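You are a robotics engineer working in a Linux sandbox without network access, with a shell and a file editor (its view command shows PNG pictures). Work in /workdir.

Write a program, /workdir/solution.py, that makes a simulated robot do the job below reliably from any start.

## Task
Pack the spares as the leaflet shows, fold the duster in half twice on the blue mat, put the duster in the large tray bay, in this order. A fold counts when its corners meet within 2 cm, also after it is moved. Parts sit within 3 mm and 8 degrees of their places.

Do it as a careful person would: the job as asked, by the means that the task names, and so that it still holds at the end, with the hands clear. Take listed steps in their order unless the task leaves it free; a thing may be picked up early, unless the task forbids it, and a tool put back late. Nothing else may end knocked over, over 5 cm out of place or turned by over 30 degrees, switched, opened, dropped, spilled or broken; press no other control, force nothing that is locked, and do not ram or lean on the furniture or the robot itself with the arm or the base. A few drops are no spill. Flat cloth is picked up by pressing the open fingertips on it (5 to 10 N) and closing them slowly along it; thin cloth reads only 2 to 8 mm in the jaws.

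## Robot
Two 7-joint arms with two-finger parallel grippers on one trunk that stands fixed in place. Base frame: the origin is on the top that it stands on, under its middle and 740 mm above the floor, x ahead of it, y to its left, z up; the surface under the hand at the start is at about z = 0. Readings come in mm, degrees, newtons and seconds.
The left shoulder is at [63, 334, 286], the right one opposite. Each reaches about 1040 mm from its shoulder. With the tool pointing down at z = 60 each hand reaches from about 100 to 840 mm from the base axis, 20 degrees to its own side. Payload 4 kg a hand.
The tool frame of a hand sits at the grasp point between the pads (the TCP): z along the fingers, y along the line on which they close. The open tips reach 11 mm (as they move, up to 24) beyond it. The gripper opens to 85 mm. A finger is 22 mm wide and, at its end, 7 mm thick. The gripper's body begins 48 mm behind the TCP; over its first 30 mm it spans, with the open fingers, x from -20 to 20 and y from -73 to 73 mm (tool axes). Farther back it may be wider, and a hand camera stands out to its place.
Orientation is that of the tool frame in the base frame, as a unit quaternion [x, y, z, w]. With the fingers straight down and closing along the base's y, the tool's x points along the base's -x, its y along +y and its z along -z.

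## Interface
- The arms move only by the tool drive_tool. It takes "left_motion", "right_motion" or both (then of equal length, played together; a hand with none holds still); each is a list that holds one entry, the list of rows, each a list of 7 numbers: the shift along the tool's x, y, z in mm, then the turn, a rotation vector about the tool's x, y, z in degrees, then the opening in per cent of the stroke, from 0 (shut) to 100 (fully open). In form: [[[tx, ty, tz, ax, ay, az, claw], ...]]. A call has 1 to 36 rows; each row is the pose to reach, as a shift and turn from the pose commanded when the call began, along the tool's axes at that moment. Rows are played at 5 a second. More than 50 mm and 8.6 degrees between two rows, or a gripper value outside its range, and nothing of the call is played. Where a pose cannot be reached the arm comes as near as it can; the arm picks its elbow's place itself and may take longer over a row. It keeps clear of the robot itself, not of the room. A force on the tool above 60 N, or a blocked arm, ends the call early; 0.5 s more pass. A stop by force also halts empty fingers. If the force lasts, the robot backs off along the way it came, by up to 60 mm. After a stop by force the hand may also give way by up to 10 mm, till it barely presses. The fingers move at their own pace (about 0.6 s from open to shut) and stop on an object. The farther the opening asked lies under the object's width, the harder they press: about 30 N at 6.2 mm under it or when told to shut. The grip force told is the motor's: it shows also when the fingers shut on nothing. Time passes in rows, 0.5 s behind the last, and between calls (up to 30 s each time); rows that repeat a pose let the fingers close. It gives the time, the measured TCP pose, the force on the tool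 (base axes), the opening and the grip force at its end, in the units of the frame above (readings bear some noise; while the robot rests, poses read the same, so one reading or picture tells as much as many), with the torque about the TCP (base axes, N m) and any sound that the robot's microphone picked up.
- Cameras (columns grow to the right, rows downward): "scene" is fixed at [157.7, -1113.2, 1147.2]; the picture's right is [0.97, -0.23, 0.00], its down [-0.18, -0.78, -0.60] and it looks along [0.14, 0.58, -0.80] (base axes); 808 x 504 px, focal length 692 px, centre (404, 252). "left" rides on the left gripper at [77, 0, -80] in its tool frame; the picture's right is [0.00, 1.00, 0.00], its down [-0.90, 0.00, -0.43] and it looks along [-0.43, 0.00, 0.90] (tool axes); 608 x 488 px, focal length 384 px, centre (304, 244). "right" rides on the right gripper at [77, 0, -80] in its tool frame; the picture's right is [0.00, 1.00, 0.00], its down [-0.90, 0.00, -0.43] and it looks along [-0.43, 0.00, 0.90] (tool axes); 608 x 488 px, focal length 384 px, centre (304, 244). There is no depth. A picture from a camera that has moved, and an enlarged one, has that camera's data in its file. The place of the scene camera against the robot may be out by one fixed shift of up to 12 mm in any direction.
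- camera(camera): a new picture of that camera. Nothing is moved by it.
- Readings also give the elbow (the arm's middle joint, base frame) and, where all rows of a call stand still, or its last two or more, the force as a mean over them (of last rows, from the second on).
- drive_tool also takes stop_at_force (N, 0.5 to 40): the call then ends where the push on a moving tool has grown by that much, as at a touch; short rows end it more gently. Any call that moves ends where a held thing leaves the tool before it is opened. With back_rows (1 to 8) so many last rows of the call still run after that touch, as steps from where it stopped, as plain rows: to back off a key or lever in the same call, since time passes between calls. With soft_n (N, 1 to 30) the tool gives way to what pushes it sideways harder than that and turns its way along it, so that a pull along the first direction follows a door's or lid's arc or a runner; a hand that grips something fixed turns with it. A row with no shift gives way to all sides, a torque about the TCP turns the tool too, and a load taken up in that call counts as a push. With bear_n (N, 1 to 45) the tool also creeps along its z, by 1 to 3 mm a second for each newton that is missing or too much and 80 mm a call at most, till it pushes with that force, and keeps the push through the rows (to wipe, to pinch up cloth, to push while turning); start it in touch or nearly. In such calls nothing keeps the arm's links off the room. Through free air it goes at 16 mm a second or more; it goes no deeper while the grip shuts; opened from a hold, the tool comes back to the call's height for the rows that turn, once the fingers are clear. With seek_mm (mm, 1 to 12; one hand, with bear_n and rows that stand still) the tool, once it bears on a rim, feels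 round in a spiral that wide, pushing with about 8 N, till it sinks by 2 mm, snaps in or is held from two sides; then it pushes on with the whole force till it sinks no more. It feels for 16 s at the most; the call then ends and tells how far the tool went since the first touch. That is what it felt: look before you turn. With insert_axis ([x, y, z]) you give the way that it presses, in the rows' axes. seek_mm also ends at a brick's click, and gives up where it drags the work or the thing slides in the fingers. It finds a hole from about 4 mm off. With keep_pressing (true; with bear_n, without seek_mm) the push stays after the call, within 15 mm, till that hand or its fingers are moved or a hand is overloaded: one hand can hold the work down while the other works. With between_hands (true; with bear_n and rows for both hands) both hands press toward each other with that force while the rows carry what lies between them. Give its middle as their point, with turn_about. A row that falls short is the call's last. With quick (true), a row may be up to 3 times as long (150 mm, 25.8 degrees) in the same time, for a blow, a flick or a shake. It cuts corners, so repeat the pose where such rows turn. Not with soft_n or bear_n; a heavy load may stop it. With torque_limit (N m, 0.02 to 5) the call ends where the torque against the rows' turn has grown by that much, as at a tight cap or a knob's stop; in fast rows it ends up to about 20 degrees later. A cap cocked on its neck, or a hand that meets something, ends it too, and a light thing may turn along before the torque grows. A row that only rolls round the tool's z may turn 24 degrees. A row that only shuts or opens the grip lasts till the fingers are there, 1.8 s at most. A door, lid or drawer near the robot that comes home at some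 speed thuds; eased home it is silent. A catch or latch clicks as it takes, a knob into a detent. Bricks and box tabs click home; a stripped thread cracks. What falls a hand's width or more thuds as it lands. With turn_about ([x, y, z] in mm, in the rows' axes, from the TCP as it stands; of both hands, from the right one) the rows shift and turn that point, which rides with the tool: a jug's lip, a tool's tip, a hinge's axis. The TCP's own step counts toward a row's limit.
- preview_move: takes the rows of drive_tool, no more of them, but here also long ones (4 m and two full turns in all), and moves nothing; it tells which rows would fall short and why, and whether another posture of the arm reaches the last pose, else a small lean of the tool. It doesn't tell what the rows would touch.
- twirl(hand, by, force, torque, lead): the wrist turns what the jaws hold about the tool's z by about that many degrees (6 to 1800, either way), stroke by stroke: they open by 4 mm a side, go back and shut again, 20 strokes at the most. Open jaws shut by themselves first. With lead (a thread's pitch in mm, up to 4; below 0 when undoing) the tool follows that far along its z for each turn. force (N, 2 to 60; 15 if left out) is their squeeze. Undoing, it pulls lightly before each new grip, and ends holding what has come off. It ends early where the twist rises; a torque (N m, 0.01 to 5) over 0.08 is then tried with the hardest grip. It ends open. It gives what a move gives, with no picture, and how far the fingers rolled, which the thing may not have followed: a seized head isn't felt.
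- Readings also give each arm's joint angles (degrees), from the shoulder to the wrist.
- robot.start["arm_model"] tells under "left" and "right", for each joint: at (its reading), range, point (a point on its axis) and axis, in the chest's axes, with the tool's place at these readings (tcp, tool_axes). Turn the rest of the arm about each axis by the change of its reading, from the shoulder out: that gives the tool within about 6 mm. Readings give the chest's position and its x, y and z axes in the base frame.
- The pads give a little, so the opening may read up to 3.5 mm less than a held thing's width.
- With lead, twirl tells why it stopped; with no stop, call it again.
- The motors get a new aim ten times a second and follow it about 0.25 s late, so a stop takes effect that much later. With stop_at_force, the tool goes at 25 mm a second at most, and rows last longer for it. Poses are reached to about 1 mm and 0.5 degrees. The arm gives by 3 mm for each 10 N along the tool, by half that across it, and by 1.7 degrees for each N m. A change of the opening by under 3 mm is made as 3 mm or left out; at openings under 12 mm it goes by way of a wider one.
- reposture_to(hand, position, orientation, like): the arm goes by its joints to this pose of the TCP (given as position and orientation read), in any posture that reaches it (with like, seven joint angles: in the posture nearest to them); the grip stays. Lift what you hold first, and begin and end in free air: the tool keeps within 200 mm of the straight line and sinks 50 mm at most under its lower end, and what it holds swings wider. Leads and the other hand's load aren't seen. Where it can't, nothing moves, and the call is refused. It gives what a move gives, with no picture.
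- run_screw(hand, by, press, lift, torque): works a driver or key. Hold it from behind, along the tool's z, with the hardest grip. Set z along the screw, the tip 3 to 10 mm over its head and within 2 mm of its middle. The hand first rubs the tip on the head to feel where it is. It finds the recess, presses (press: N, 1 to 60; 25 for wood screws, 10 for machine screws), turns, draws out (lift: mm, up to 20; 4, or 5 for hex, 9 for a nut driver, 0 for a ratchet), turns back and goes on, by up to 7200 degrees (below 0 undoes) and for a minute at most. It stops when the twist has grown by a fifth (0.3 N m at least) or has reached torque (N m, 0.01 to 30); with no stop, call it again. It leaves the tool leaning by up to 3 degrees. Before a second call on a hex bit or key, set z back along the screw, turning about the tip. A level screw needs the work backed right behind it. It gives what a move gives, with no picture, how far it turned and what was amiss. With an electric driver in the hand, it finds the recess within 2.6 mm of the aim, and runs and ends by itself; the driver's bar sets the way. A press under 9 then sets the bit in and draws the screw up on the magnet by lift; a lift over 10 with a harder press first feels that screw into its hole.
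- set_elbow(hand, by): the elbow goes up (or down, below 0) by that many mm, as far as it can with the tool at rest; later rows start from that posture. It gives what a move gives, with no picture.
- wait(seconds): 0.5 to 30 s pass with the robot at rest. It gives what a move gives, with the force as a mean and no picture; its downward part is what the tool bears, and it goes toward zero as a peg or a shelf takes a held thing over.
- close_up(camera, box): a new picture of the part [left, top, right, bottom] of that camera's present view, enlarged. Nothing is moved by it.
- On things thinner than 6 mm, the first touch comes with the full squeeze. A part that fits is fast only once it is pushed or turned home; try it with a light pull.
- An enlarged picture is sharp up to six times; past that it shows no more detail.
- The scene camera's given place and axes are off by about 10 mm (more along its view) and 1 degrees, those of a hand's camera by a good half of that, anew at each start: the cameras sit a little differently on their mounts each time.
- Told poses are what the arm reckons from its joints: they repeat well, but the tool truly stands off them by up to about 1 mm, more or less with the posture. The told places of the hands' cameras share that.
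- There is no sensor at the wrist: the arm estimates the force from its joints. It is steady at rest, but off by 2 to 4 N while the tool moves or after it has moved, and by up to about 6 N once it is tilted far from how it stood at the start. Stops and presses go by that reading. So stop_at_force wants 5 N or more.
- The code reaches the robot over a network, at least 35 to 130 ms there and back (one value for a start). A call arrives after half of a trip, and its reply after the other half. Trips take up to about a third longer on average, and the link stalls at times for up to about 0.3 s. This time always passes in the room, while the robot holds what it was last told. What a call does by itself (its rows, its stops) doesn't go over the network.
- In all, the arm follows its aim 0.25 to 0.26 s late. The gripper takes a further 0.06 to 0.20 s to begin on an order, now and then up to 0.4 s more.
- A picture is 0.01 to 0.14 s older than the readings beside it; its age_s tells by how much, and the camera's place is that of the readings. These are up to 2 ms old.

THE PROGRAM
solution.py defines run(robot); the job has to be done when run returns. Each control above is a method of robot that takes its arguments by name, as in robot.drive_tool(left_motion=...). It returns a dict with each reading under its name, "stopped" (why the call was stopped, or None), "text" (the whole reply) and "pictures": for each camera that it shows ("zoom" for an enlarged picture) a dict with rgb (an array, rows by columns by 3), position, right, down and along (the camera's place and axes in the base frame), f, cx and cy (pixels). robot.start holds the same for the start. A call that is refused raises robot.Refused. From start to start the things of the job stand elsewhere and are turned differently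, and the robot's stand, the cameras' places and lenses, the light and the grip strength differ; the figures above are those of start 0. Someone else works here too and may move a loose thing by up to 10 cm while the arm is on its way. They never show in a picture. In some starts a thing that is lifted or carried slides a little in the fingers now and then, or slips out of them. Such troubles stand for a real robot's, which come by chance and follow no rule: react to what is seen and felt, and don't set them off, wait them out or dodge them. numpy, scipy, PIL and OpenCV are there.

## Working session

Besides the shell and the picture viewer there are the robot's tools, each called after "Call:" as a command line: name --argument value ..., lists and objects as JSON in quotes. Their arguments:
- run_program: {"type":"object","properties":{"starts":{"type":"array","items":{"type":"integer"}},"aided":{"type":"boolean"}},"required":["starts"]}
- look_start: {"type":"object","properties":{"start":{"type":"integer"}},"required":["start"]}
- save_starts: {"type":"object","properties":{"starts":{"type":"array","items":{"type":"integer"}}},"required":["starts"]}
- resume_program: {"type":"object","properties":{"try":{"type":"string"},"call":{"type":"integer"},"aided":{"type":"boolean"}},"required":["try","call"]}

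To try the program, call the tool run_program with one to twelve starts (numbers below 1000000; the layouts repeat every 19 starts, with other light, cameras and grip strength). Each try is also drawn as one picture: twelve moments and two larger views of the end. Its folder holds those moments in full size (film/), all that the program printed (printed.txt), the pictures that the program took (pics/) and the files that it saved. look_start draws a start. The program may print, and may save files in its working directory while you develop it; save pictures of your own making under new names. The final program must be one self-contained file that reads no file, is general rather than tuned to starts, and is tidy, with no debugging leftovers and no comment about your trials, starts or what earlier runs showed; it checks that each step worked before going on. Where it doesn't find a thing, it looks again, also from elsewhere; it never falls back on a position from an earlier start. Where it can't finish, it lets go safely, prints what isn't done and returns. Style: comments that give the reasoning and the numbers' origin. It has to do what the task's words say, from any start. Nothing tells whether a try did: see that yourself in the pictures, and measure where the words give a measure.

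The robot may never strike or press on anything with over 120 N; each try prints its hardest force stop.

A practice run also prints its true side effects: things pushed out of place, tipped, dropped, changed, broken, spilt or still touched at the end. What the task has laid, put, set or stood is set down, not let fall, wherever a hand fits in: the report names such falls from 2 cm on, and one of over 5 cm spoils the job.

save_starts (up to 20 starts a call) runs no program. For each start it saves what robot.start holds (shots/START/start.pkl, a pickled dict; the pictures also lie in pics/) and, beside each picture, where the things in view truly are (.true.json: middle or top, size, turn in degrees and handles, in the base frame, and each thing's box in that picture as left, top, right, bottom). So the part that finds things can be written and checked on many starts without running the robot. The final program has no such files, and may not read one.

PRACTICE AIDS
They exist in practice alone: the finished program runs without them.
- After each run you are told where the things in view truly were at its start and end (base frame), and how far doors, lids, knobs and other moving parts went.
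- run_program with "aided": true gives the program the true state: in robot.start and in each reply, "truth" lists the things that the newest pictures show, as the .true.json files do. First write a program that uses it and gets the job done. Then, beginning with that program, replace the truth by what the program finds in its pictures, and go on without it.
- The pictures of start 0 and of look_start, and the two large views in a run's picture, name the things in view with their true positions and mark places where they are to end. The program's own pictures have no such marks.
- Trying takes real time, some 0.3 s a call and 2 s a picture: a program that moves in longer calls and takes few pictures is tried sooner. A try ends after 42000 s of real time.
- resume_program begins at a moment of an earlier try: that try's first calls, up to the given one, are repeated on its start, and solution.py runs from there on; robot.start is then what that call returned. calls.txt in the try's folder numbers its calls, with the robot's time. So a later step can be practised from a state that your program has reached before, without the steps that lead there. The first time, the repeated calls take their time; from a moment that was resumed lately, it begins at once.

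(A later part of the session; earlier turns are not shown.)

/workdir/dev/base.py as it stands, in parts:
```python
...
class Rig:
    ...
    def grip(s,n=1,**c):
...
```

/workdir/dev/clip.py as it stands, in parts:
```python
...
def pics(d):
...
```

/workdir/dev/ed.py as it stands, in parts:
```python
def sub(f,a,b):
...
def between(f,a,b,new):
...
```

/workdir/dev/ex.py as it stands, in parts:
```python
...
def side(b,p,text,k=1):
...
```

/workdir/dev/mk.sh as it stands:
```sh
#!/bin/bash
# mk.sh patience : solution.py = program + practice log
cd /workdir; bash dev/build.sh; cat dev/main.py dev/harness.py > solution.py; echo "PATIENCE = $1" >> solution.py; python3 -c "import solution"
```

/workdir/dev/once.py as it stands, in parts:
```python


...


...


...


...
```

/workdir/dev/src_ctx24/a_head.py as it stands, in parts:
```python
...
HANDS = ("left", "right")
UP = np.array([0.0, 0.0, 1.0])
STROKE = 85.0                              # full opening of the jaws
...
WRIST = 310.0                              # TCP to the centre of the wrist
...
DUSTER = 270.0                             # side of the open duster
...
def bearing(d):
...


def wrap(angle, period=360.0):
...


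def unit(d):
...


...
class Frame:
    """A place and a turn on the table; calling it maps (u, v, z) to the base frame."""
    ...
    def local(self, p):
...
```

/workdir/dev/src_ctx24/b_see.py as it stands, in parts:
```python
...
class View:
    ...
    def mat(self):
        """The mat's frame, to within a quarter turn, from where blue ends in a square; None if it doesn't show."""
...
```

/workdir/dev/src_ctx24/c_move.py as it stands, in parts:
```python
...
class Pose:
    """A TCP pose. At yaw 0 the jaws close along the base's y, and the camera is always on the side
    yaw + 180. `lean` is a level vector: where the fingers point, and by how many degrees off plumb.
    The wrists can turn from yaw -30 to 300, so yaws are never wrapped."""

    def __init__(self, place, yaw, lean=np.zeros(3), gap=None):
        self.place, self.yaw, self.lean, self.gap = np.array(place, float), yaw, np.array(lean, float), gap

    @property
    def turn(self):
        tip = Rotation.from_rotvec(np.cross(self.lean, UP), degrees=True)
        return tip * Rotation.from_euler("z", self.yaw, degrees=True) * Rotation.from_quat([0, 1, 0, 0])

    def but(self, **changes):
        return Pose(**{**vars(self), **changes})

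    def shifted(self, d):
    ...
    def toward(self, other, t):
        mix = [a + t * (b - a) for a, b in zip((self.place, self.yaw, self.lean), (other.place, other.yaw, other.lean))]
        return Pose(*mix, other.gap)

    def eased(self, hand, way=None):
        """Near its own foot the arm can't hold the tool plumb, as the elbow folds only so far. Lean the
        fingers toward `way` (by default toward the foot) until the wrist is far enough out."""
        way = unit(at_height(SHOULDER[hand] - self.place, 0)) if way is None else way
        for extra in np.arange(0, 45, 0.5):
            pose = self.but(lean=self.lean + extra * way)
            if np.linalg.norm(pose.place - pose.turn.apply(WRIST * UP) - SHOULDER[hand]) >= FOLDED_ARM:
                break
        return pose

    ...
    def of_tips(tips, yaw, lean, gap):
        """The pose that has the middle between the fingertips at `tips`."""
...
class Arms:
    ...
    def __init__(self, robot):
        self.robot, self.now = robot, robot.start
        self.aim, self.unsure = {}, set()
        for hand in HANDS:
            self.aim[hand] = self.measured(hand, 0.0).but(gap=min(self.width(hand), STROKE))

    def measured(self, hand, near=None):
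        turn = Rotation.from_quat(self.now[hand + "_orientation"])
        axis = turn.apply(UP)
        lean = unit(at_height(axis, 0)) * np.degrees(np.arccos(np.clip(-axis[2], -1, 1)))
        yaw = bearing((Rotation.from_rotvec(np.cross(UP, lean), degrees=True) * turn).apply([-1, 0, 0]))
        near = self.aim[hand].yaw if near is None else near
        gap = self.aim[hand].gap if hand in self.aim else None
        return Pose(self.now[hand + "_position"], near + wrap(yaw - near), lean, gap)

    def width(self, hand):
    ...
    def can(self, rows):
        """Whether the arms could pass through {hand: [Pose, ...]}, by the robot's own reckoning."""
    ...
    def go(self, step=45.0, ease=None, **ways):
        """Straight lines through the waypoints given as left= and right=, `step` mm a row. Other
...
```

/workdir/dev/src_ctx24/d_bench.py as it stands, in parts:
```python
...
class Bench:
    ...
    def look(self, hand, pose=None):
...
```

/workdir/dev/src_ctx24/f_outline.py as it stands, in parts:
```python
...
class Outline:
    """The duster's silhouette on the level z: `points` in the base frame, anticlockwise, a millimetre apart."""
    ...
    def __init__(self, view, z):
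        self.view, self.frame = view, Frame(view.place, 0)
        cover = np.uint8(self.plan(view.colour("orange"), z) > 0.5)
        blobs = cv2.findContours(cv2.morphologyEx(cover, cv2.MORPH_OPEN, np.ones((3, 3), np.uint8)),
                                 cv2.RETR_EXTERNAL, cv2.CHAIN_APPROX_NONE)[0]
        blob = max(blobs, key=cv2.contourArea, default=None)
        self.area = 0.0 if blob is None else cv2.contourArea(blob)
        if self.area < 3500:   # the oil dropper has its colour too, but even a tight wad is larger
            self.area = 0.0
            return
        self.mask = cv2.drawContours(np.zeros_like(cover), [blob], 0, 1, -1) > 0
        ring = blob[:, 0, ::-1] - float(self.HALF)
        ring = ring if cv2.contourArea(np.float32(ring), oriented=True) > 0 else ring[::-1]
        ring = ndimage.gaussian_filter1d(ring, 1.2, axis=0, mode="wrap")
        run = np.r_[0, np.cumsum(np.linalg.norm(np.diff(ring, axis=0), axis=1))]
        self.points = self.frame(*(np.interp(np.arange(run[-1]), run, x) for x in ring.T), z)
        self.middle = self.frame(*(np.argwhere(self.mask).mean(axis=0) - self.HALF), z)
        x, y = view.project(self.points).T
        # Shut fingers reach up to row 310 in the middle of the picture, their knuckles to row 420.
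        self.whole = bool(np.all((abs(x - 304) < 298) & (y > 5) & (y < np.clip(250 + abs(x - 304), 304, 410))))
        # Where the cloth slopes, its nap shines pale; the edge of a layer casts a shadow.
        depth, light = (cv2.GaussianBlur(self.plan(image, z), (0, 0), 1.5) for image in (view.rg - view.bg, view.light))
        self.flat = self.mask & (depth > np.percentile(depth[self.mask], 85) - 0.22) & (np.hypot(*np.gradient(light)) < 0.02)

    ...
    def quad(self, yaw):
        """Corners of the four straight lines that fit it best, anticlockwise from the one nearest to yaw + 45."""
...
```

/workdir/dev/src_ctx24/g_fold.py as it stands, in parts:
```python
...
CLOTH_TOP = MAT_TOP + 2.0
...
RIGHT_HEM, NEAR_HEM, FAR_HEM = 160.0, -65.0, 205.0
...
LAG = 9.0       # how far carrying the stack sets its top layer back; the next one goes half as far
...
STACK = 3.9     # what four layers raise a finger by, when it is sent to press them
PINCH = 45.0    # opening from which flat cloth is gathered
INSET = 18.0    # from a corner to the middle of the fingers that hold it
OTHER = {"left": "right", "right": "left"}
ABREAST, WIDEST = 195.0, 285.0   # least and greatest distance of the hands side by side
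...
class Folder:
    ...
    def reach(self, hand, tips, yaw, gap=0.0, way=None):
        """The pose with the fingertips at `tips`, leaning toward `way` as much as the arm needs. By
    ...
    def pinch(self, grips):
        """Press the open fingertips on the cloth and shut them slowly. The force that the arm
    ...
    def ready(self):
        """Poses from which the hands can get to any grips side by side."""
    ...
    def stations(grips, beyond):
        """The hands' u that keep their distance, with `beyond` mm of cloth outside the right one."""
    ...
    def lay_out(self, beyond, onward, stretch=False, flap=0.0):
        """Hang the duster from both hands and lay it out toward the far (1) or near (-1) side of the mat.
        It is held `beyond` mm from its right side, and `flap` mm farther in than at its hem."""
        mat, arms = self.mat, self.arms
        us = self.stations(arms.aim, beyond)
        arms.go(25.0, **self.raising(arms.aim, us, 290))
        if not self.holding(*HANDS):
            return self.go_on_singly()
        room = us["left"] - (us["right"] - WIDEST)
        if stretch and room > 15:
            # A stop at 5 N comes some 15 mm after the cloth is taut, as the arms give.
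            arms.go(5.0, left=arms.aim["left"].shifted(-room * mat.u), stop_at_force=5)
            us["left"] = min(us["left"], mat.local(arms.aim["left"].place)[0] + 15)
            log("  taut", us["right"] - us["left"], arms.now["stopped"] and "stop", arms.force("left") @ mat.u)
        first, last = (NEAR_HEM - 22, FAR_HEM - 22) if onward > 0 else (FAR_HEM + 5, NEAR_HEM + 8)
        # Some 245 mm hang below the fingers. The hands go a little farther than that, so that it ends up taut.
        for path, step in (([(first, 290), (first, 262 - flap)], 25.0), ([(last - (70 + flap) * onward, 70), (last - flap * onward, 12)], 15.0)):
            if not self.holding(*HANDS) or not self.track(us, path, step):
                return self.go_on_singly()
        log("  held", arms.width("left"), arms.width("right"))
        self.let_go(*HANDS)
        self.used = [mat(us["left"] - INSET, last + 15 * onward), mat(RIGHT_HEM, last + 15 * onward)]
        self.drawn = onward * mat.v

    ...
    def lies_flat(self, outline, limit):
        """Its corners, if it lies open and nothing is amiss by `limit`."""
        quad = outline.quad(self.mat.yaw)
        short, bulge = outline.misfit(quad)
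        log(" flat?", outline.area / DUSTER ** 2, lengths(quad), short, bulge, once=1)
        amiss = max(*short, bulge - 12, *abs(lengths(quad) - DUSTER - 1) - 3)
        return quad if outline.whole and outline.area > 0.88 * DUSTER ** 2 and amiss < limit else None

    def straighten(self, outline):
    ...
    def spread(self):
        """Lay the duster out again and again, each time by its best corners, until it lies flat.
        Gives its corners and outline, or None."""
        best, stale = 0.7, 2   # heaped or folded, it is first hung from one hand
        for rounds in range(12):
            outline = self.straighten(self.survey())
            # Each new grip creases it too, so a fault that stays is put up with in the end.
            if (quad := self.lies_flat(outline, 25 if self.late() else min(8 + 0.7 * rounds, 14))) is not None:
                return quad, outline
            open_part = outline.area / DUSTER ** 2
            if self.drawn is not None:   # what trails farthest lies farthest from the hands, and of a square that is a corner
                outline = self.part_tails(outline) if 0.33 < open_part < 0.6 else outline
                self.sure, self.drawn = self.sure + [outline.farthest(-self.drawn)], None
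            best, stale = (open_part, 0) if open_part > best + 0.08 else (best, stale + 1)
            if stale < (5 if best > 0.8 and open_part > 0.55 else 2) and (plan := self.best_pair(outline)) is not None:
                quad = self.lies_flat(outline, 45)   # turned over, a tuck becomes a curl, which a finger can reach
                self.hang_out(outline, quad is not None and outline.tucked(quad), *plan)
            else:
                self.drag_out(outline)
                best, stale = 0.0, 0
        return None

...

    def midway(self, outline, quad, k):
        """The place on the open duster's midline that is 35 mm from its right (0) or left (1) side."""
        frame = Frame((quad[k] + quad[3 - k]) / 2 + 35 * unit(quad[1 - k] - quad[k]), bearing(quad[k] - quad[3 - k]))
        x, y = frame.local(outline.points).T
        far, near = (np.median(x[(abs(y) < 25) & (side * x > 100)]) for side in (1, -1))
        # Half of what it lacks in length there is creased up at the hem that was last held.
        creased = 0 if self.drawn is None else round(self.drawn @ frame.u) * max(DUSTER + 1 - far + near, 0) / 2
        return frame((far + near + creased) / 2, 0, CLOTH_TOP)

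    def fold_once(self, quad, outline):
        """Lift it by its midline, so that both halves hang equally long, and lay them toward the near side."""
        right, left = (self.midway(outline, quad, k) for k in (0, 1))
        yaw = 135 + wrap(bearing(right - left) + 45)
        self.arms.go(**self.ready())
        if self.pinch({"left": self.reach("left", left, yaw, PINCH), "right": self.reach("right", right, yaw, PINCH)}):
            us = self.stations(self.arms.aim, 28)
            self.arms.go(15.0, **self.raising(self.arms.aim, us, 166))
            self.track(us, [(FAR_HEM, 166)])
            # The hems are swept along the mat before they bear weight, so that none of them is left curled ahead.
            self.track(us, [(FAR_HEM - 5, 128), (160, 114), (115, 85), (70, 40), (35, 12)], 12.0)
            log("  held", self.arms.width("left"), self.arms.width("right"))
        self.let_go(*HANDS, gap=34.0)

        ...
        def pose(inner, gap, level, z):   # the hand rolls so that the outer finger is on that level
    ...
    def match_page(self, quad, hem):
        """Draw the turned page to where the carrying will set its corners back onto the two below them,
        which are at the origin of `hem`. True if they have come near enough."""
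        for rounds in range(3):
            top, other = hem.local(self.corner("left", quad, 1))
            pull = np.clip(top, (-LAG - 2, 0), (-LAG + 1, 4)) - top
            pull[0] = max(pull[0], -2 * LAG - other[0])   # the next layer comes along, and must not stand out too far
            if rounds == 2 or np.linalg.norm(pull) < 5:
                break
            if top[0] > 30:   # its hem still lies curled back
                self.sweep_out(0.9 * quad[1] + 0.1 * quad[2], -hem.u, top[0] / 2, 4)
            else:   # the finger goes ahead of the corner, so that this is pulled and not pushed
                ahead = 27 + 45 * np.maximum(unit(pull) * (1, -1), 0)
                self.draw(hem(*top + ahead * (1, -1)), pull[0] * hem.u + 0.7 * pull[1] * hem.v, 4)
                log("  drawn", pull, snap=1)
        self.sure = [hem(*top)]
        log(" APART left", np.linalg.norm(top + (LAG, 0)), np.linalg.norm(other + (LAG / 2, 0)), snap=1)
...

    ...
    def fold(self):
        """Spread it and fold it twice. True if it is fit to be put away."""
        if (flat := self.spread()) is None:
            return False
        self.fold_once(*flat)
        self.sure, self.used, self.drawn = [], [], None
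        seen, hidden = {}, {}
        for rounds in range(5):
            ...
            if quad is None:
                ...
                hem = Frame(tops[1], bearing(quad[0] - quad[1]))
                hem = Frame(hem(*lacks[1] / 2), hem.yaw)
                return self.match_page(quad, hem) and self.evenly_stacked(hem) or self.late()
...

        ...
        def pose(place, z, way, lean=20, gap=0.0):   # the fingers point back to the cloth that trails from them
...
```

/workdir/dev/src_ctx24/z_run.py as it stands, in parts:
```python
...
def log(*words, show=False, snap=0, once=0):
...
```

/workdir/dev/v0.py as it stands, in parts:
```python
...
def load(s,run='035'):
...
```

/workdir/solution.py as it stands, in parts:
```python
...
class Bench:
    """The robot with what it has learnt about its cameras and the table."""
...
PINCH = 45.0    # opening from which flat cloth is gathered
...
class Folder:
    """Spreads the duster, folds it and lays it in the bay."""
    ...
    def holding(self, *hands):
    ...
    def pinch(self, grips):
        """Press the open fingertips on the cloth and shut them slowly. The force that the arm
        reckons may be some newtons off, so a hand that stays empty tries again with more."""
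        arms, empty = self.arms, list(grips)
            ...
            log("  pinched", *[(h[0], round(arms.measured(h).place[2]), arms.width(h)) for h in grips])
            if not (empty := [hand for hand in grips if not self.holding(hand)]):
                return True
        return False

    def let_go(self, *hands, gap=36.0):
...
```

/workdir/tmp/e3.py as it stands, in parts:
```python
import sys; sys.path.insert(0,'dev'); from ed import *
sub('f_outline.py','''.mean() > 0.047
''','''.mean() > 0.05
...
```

```bash
cd /workdir && python3 - <<'E'
import sys; sys.path.insert(0,'dev')
from ed import *
sub('c_move','''    The wrists can turn from yaw -30 to 300, so yaws are never wrapped."""

    def __init__(self, place, yaw, lean=np.zeros(3), gap=None):
        self.place, self.yaw, self.lean, self.gap = np.array(place, float), yaw, np.array(lean, float), gap
''','''    The wrists can turn from yaw -30 to 300, so yaws are never wrapped. An `exact` pose is known to be in reach."""

    def __init__(self, place, yaw, lean=np.zeros(3), gap=None, exact=False):
        self.place, self.yaw, self.lean = np.array(place, float), yaw, np.array(lean, float)
        self.gap, self.exact = gap, exact
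''')
sub('c_move','return Pose(*mix, other.gap)','return Pose(*mix, other.gap, other.exact)')
sub('c_move','            if np.linalg.norm(pose.place - pose.turn.apply(WRIST * UP)','            if self.exact or np.linalg.norm(pose.place - pose.turn.apply(WRIST * UP)')
sub('c_move','''        gap = self.aim[hand].gap if hand in self.aim else None
        return Pose(self.now[hand + "_position"], near + wrap(yaw - near), lean, gap)
''','''        return self.aim[hand].but(place=self.now[hand + "_position"], yaw=near + wrap(yaw - near), lean=lean)
''')
sub('c_move','''        self.aim, self.unsure = {}, set()
        for hand in HANDS:
            self.aim[hand] = self.measured(hand, 0.0).but(gap=min(self.width(hand), STROKE))
''','''        self.aim, self.unsure = {}, set()
        for hand in HANDS:
            self.aim[hand] = Pose(self.now[hand + "_position"], 0.0, gap=min(self.width(hand), STROKE))
            self.aim[hand] = self.measured(hand)
''')
sub('g_fold','else (FAR_HEM + 5, NEAR_HEM + 8)','else (FAR_HEM + 25, NEAR_HEM + 28)')
between('g_fold','    def midway(self','            us = self.stations(self.arms.aim, 28)','''    def midway(self, hand, quad):
        """The place on the open duster's midline that is 35 mm from this hand's side, by its own camera."""
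        k = int(hand == "left")
        frame = Frame((quad[k] + quad[3 - k]) / 2 + 35 * unit(quad[1 - k] - quad[k]), bearing(quad[k] - quad[3 - k]))
        x, y = frame.local(Outline(self.bench.look(hand), CLOTH_TOP).points).T
        far, near = (np.median([side * DUSTER / 2, *x[(abs(y) < 25) & (side * x > 100)]]) for side in (1, -1))
        # Half of what it lacks in length there is creased up at the hem that was last held.
        creased = 0 if self.drawn is None else round(self.drawn @ frame.u) * max(DUSTER + 1 - far + near, 0) / 2
        log("  mid", hand, far, near, self.mat.local(frame((far + near + creased) / 2, 0)))
        return frame((far + near + creased) / 2, 0, CLOTH_TOP)

    def fold_once(self, quad):
        """Lift it by its midline, so that both halves hang equally long, and lay them toward the near side."""
        self.arms.go(**self.ready())
        places = {hand: self.midway(hand, quad) for hand in HANDS}
        yaw, grips = 135 + wrap(bearing(places["right"] - places["left"]) + 45), {}
        for hand, place in places.items():
            # Leaning fingers touch with an edge and gather the halves unevenly, so the elbow's last degrees are used here.
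            plumb = Pose.of_tips(place, yaw, 0 * UP, NIP).but(exact=True)
            grips[hand] = plumb if self.arms.can({hand: [plumb.shifted(-4 * self.mat.v)]}) else self.reach(hand, place, yaw, NIP)
        log("  plumb", *[g.exact for g in grips.values()], np.linalg.norm(self.reach("right", places["right"], yaw, NIP).lean))
        if self.pinch(grips):
''')
sub('g_fold','''PINCH = 45.0    # opening from which flat cloth is gathered
''','''PINCH = 45.0    # opening from which flat cloth is gathered
NIP = 38.0      # the same for a fold: just enough for one arch, with nothing over to make a pleat
''')
sub('g_fold','''        if (flat := self.spread()) is None:
            return False
        self.fold_once(*flat)
''','''        if (quad := self.spread()) is None:
            return False
        self.fold_once(quad)
''')
sub('g_fold','''        Gives its corners and outline, or None."""''','''        Gives its corners, or None."""''')
sub('g_fold','                return quad, outline\n','                return quad\n')
sub('g_fold','''            pull[0] = max(pull[0], -2 * LAG - other[0])   # the next layer comes along, and must not stand out too far
''','''            # The next layer comes half the way along, and must not stand out too far; but the page is never left short.
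            pull[0] = max(pull[0], min(2 * (-2 * LAG - other[0]), -2 - top[0]))
''')
sub('g_fold','hem = Frame(hem(*lacks[1] / 2), hem.yaw)','hem = Frame((hem(*lacks[1] / 2) + quad[1]) / 2, hem.yaw)')
sub('f_outline','''            self.area = 0.0
            return''','''            self.area, self.points = 0.0, np.zeros((0, 3))
            return''')
E
cat dev/ed.py; grep -n "def midway" -A36 dev/src/g_fold.py; grep -n "short" dev/src/e_pack.py; grep -n "measured(" dev/src/*.py
```

```text
def sub(f,a,b):
    p='/workdir/dev/src/'+f.removesuffix('.py')+'.py'; s=open(p).read(); assert s.count(a)==1,(f,a,s.count(a)); open(p,'w').write(s.replace(a,b))
def between(f,a,b,new):
    p='/workdir/dev/src/'+f.removesuffix('.py')+'.py'; s=open(p).read(); i=s.index(a); j=s.index(b,i); open(p,'w').write(s[:i]+new+s[j:])
447:    def midway(self, hand, quad):
448-        """The place on the open duster's midline that is 35 mm from this hand's side, by its own camera."""
449-        k = int(hand == "left")
450-        frame = Frame((quad[k] + quad[3 - k]) / 2 + 35 * unit(quad[1 - k] - quad[k]), bearing(quad[k] - quad[3 - k]))
451-        x, y = frame.local(Outline(self.bench.look(hand), CLOTH_TOP).points).T
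452-        far, near = (np.median([side * DUSTER / 2, *x[(abs(y) < 25) & (side * x > 100)]]) for side in (1, -1))
453-        # Half of what it lacks in length there is creased up at the hem that was last held.
454-        creased = 0 if self.drawn is None else round(self.drawn @ frame.u) * max(DUSTER + 1 - far + near, 0) / 2
455-        log("  mid", hand, far, near, self.mat.local(frame((far + near + creased) / 2, 0)))
456-        return frame((far + near + creased) / 2, 0, CLOTH_TOP)
457-
458-    def fold_once(self, quad):
459-        """Lift it by its midline, so that both halves hang equally long, and lay them toward the near side."""
460-        self.arms.go(**self.ready())
461-        places = {hand: self.midway(hand, quad) for hand in HANDS}
462-        yaw, grips = 135 + wrap(bearing(places["right"] - places["left"]) + 45), {}
463-        for hand, place in places.items():
464-            # Leaning fingers touch with an edge and gather the halves unevenly, so the elbow's last degrees are used here.
465-            plumb = Pose.of_tips(place, yaw, 0 * UP, NIP).but(exact=True)
466-            grips[hand] = plumb if self.arms.can({hand: [plumb.shifted(-4 * self.mat.v)]}) else self.reach(hand, place, yaw, NIP)
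467-        log("  plumb", *[g.exact for g in grips.values()], np.linalg.norm(self.reach("right", places["right"], yaw, NIP).lean))
468-        if self.pinch(grips):
469-            us = self.stations(self.arms.aim, 28)
470-            self.arms.go(15.0, **self.raising(self.arms.aim, us, 166))
471-            self.track(us, [(FAR_HEM, 166)])
472-            # The hems are swept along the mat before they bear weight, so that none of them is left curled ahead.
473-            self.track(us, [(FAR_HEM - 5, 128), (160, 114), (115, 85), (70, 40), (35, 12)], 12.0)
474-            log("  held", self.arms.width("left"), self.arms.width("right"))
475-        self.let_go(*HANDS, gap=34.0)
476-
477-    def overlap(self, quad, seen, hidden):
478-        """Of the half-folded duster: its top layer's right and left corners, and how far each is from the one below
479-        it, to the right and outward. The lower ones stay put and may get covered, so they are kept from look
480-        to look: where they were first `seen`, or else where they must have been `hidden` at first."""
481-        hem, tops = Frame(quad[0], bearing(quad[0] - quad[1])), []
482-        for k in (0, 1):
483-            top, other = self.corner("left", quad, k)
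311:        short = arms.measured("right").place[2] - stem - TRAY_FLOOR
312:        log("  down", spare.name, short, arms.force("right"), show=abs(short) > 2.5)
dev/src/c_move.py:72:            self.aim[hand] = self.measured(hand)
dev/src/c_move.py:74:    def measured(self, hand, near=None):
dev/src/c_move.py:120:                there = self.measured(hand)
dev/src/c_move.py:164:        self.aim[hand] = self.measured(hand, pose.yaw)
dev/src/c_move.py:170:            there = self.measured(hand)
dev/src/e_pack.py:305:        log("  above", arms.measured("right").place - above.place, arms.measured("right").yaw - yaw)
dev/src/e_pack.py:308:            return arms.measured("right").place[2] - stem - TRAY_FLOOR > 10
dev/src/e_pack.py:311:        short = arms.measured("right").place[2] - stem - TRAY_FLOOR
dev/src/e_pack.py:315:            log("  seek", arms.measured("right").place[2] - stem - TRAY_FLOOR, show=True)
dev/src/e_pack.py:330:            log("  set down", arms.measured("right").place[2] - pose.place[2], show=True)
dev/src/e_pack.py:403:            log("  blocked", arms.measured("right").place[2] - grip.place[2], show=True)
dev/src/g_fold.py:121:            log("  pinched", *[(h[0], round(arms.measured(h).place[2]), arms.width(h)) for h in grips])
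dev/src/g_fold.py:617:            heights.append(arms.measured("left").place[2])
```

```bash
cd /workdir && python3 - <<'E'
import sys; sys.path.insert(0,'dev')
from ed import *
sub('g_fold','''        reckons may be some newtons off, so a hand that stays empty tries again with more."""''','''        reckons may be some newtons off, so a hand that stays empty tries again with more, and from the full width."""''')
sub('g_fold','''            if not (empty := [hand for hand in grips if not self.holding(hand)]):
                return True
''','''            if not (empty := [hand for hand in grips if not self.holding(hand)]):
                return True
            grips = {hand: grip.but(gap=PINCH) for hand, grip in grips.items()}
''')
E
sed -i 's/> 1000:/> 900:/; s/> 700$/> 600/' dev/once.py
bash dev/mk.sh 7200 && cat dev/once.py >> solution.py && cat > /tmp/t3.py <<'E'
import sys,os; sys.path.insert(0,'/workdir'); sys.path.insert(0,'/workdir/dev'); os.chdir('/tmp')
import numpy as np,pickle,json
from PIL import Image
import solution as S
from clip import pics
from scipy.spatial.transform import Rotation as R
d='/workdir/runs/200_start97'
L=open(d+'/log.txt').read().split('\n'); n=[int(l[1:l.index(']')]) for l in L if ' FLAT ' in l][0]
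m=pics(d); p=m[max(k for k in m if k<=n and 'scene' not in m[k])]
pic=json.load(open(p[:-4]+'.json')); pic['rgb']=np.array(Image.open(p).convert('RGB'))
st=pickle.load(open('/workdir/shots/0/start.pkl','rb'))
class Rb:
    class Refused(Exception): pass
    def __init__(s): s.start={k:v for k,v in st.items() if k!='truth'}; s.n=dict(s.start)
    def drive_tool(s,**k):
        for h in S.HANDS:
            if h+'_motion' in k:
                rows=np.array(k[h+'_motion'][0]); prev=np.zeros(6)
                for r in rows:
                    assert np.linalg.norm(r[:3]-prev[:3])<=50 and np.degrees((R.from_rotvec(prev[3:6],degrees=True).inv()*R.from_rotvec(r[3:6],degrees=True)).magnitude())<=8.6
                    prev=r
                q=R.from_quat(s.n[h+'_orientation']); s.n[h+'_position']=list(np.array(s.n[h+'_position'])+q.apply(r[:3])); s.n[h+'_orientation']=list((q*R.from_rotvec(r[3:6],degrees=True)).as_quat())
                s.n[h+'_gripper_width']=max(r[6]*.85,2); s.n[h+'_grip_force']=30
                print(h[0],len(rows),np.round(s.n[h+'_position']),np.round(R.from_quat(s.n[h+'_orientation']).apply([0,0,1]),2),round(r[6]*.85),end=' ')
        print([x for x in k if 'motion' not in x]); s.n['stopped']=None
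        return dict(s.n)
    def preview_move(s,**k): return dict(text='ok')
    def camera(s,camera): return dict(pictures={camera:pic})
b=S.Bench(Rb()); B=pickle.load(open(d+'/bench.pkl','rb')); b.mat=S.Frame(*B['mat']); b.tray=S.Frame(*B['tray']); b.white=B['white']
f=S.Folder(b); o=S.Outline(b.look('left'),5); f.fold_once(o.quad(b.mat.yaw))
print(open('/tmp/log.txt').read()[-500:])
E
rm -f /tmp/log.txt; python3 /tmp/t3.py
```

```text
l 21 [173. -73. 220.] [ 0.  0. -1.] 85 r 21 [ 343. -243.  220.] [-0.  0. -1.] 85 []
l 3 [156. -99. 112.] [ 0.  0. -1.] 38 r 3 [ 293. -234.  112.] [-0.  0. -1.] 38 []
l 6 [156. -99.  45.] [ 0.  0. -1.] 38 r 6 [ 293. -234.   45.] [-0.  0. -1.] 38 []
l 10 [156. -99.  18.] [ 0.  0. -1.] 38 ['stop_at_force']
r 10 [ 293. -234.   18.] [-0.  0. -1.] 38 ['stop_at_force']
l 1 [156. -99.  18.] [ 0.  0. -1.] 38 ['stop_at_force']
r 1 [ 293. -234.   18.] [-0.  0. -1.] 38 ['stop_at_force']
l 12 [156. -99.  18.] [ 0.  0. -1.] 0 r 12 [ 293. -234.   18.] [-0.  0. -1.] 0 ['bear_n']
l 12 [187. -87. 190.] [ 0.  0. -1.] 0 r 12 [ 323. -223.  190.] [-0.  0. -1.] 0 []
l 6 [261. -13. 190.] [ 0.  0. -1.] 0 r 6 [ 397. -149.  190.] [-0.  0. -1.] 0 []
l 23 [ 141. -133.   36.] [ 0.  0. -1.] 0 r 23 [ 279. -267.   36.] [-0.1 -0.1 -1. ] 0 []
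l 3 [ 141. -133.   36.] [ 0.  0. -1.] 34 r 3 [ 279. -267.   36.] [-0.1 -0.1 -1. ] 34 []
l 7 [ 141. -133.  130.] [ 0.  0. -1.] 34 r 7 [ 279. -267.  130.] [-0.1 -0.1 -1. ] 34 []
[1]  FLAT 0 
[3]   mid left 128.35 -127.01 [-74.   69.9]
[4]   mid right 132.66 -128.21 [118.6  70.8]
[6]   plumb True True 3
[13]   pinched ('l', 18, 2) ('r', 18, 2)
[16]   held 2 2
```

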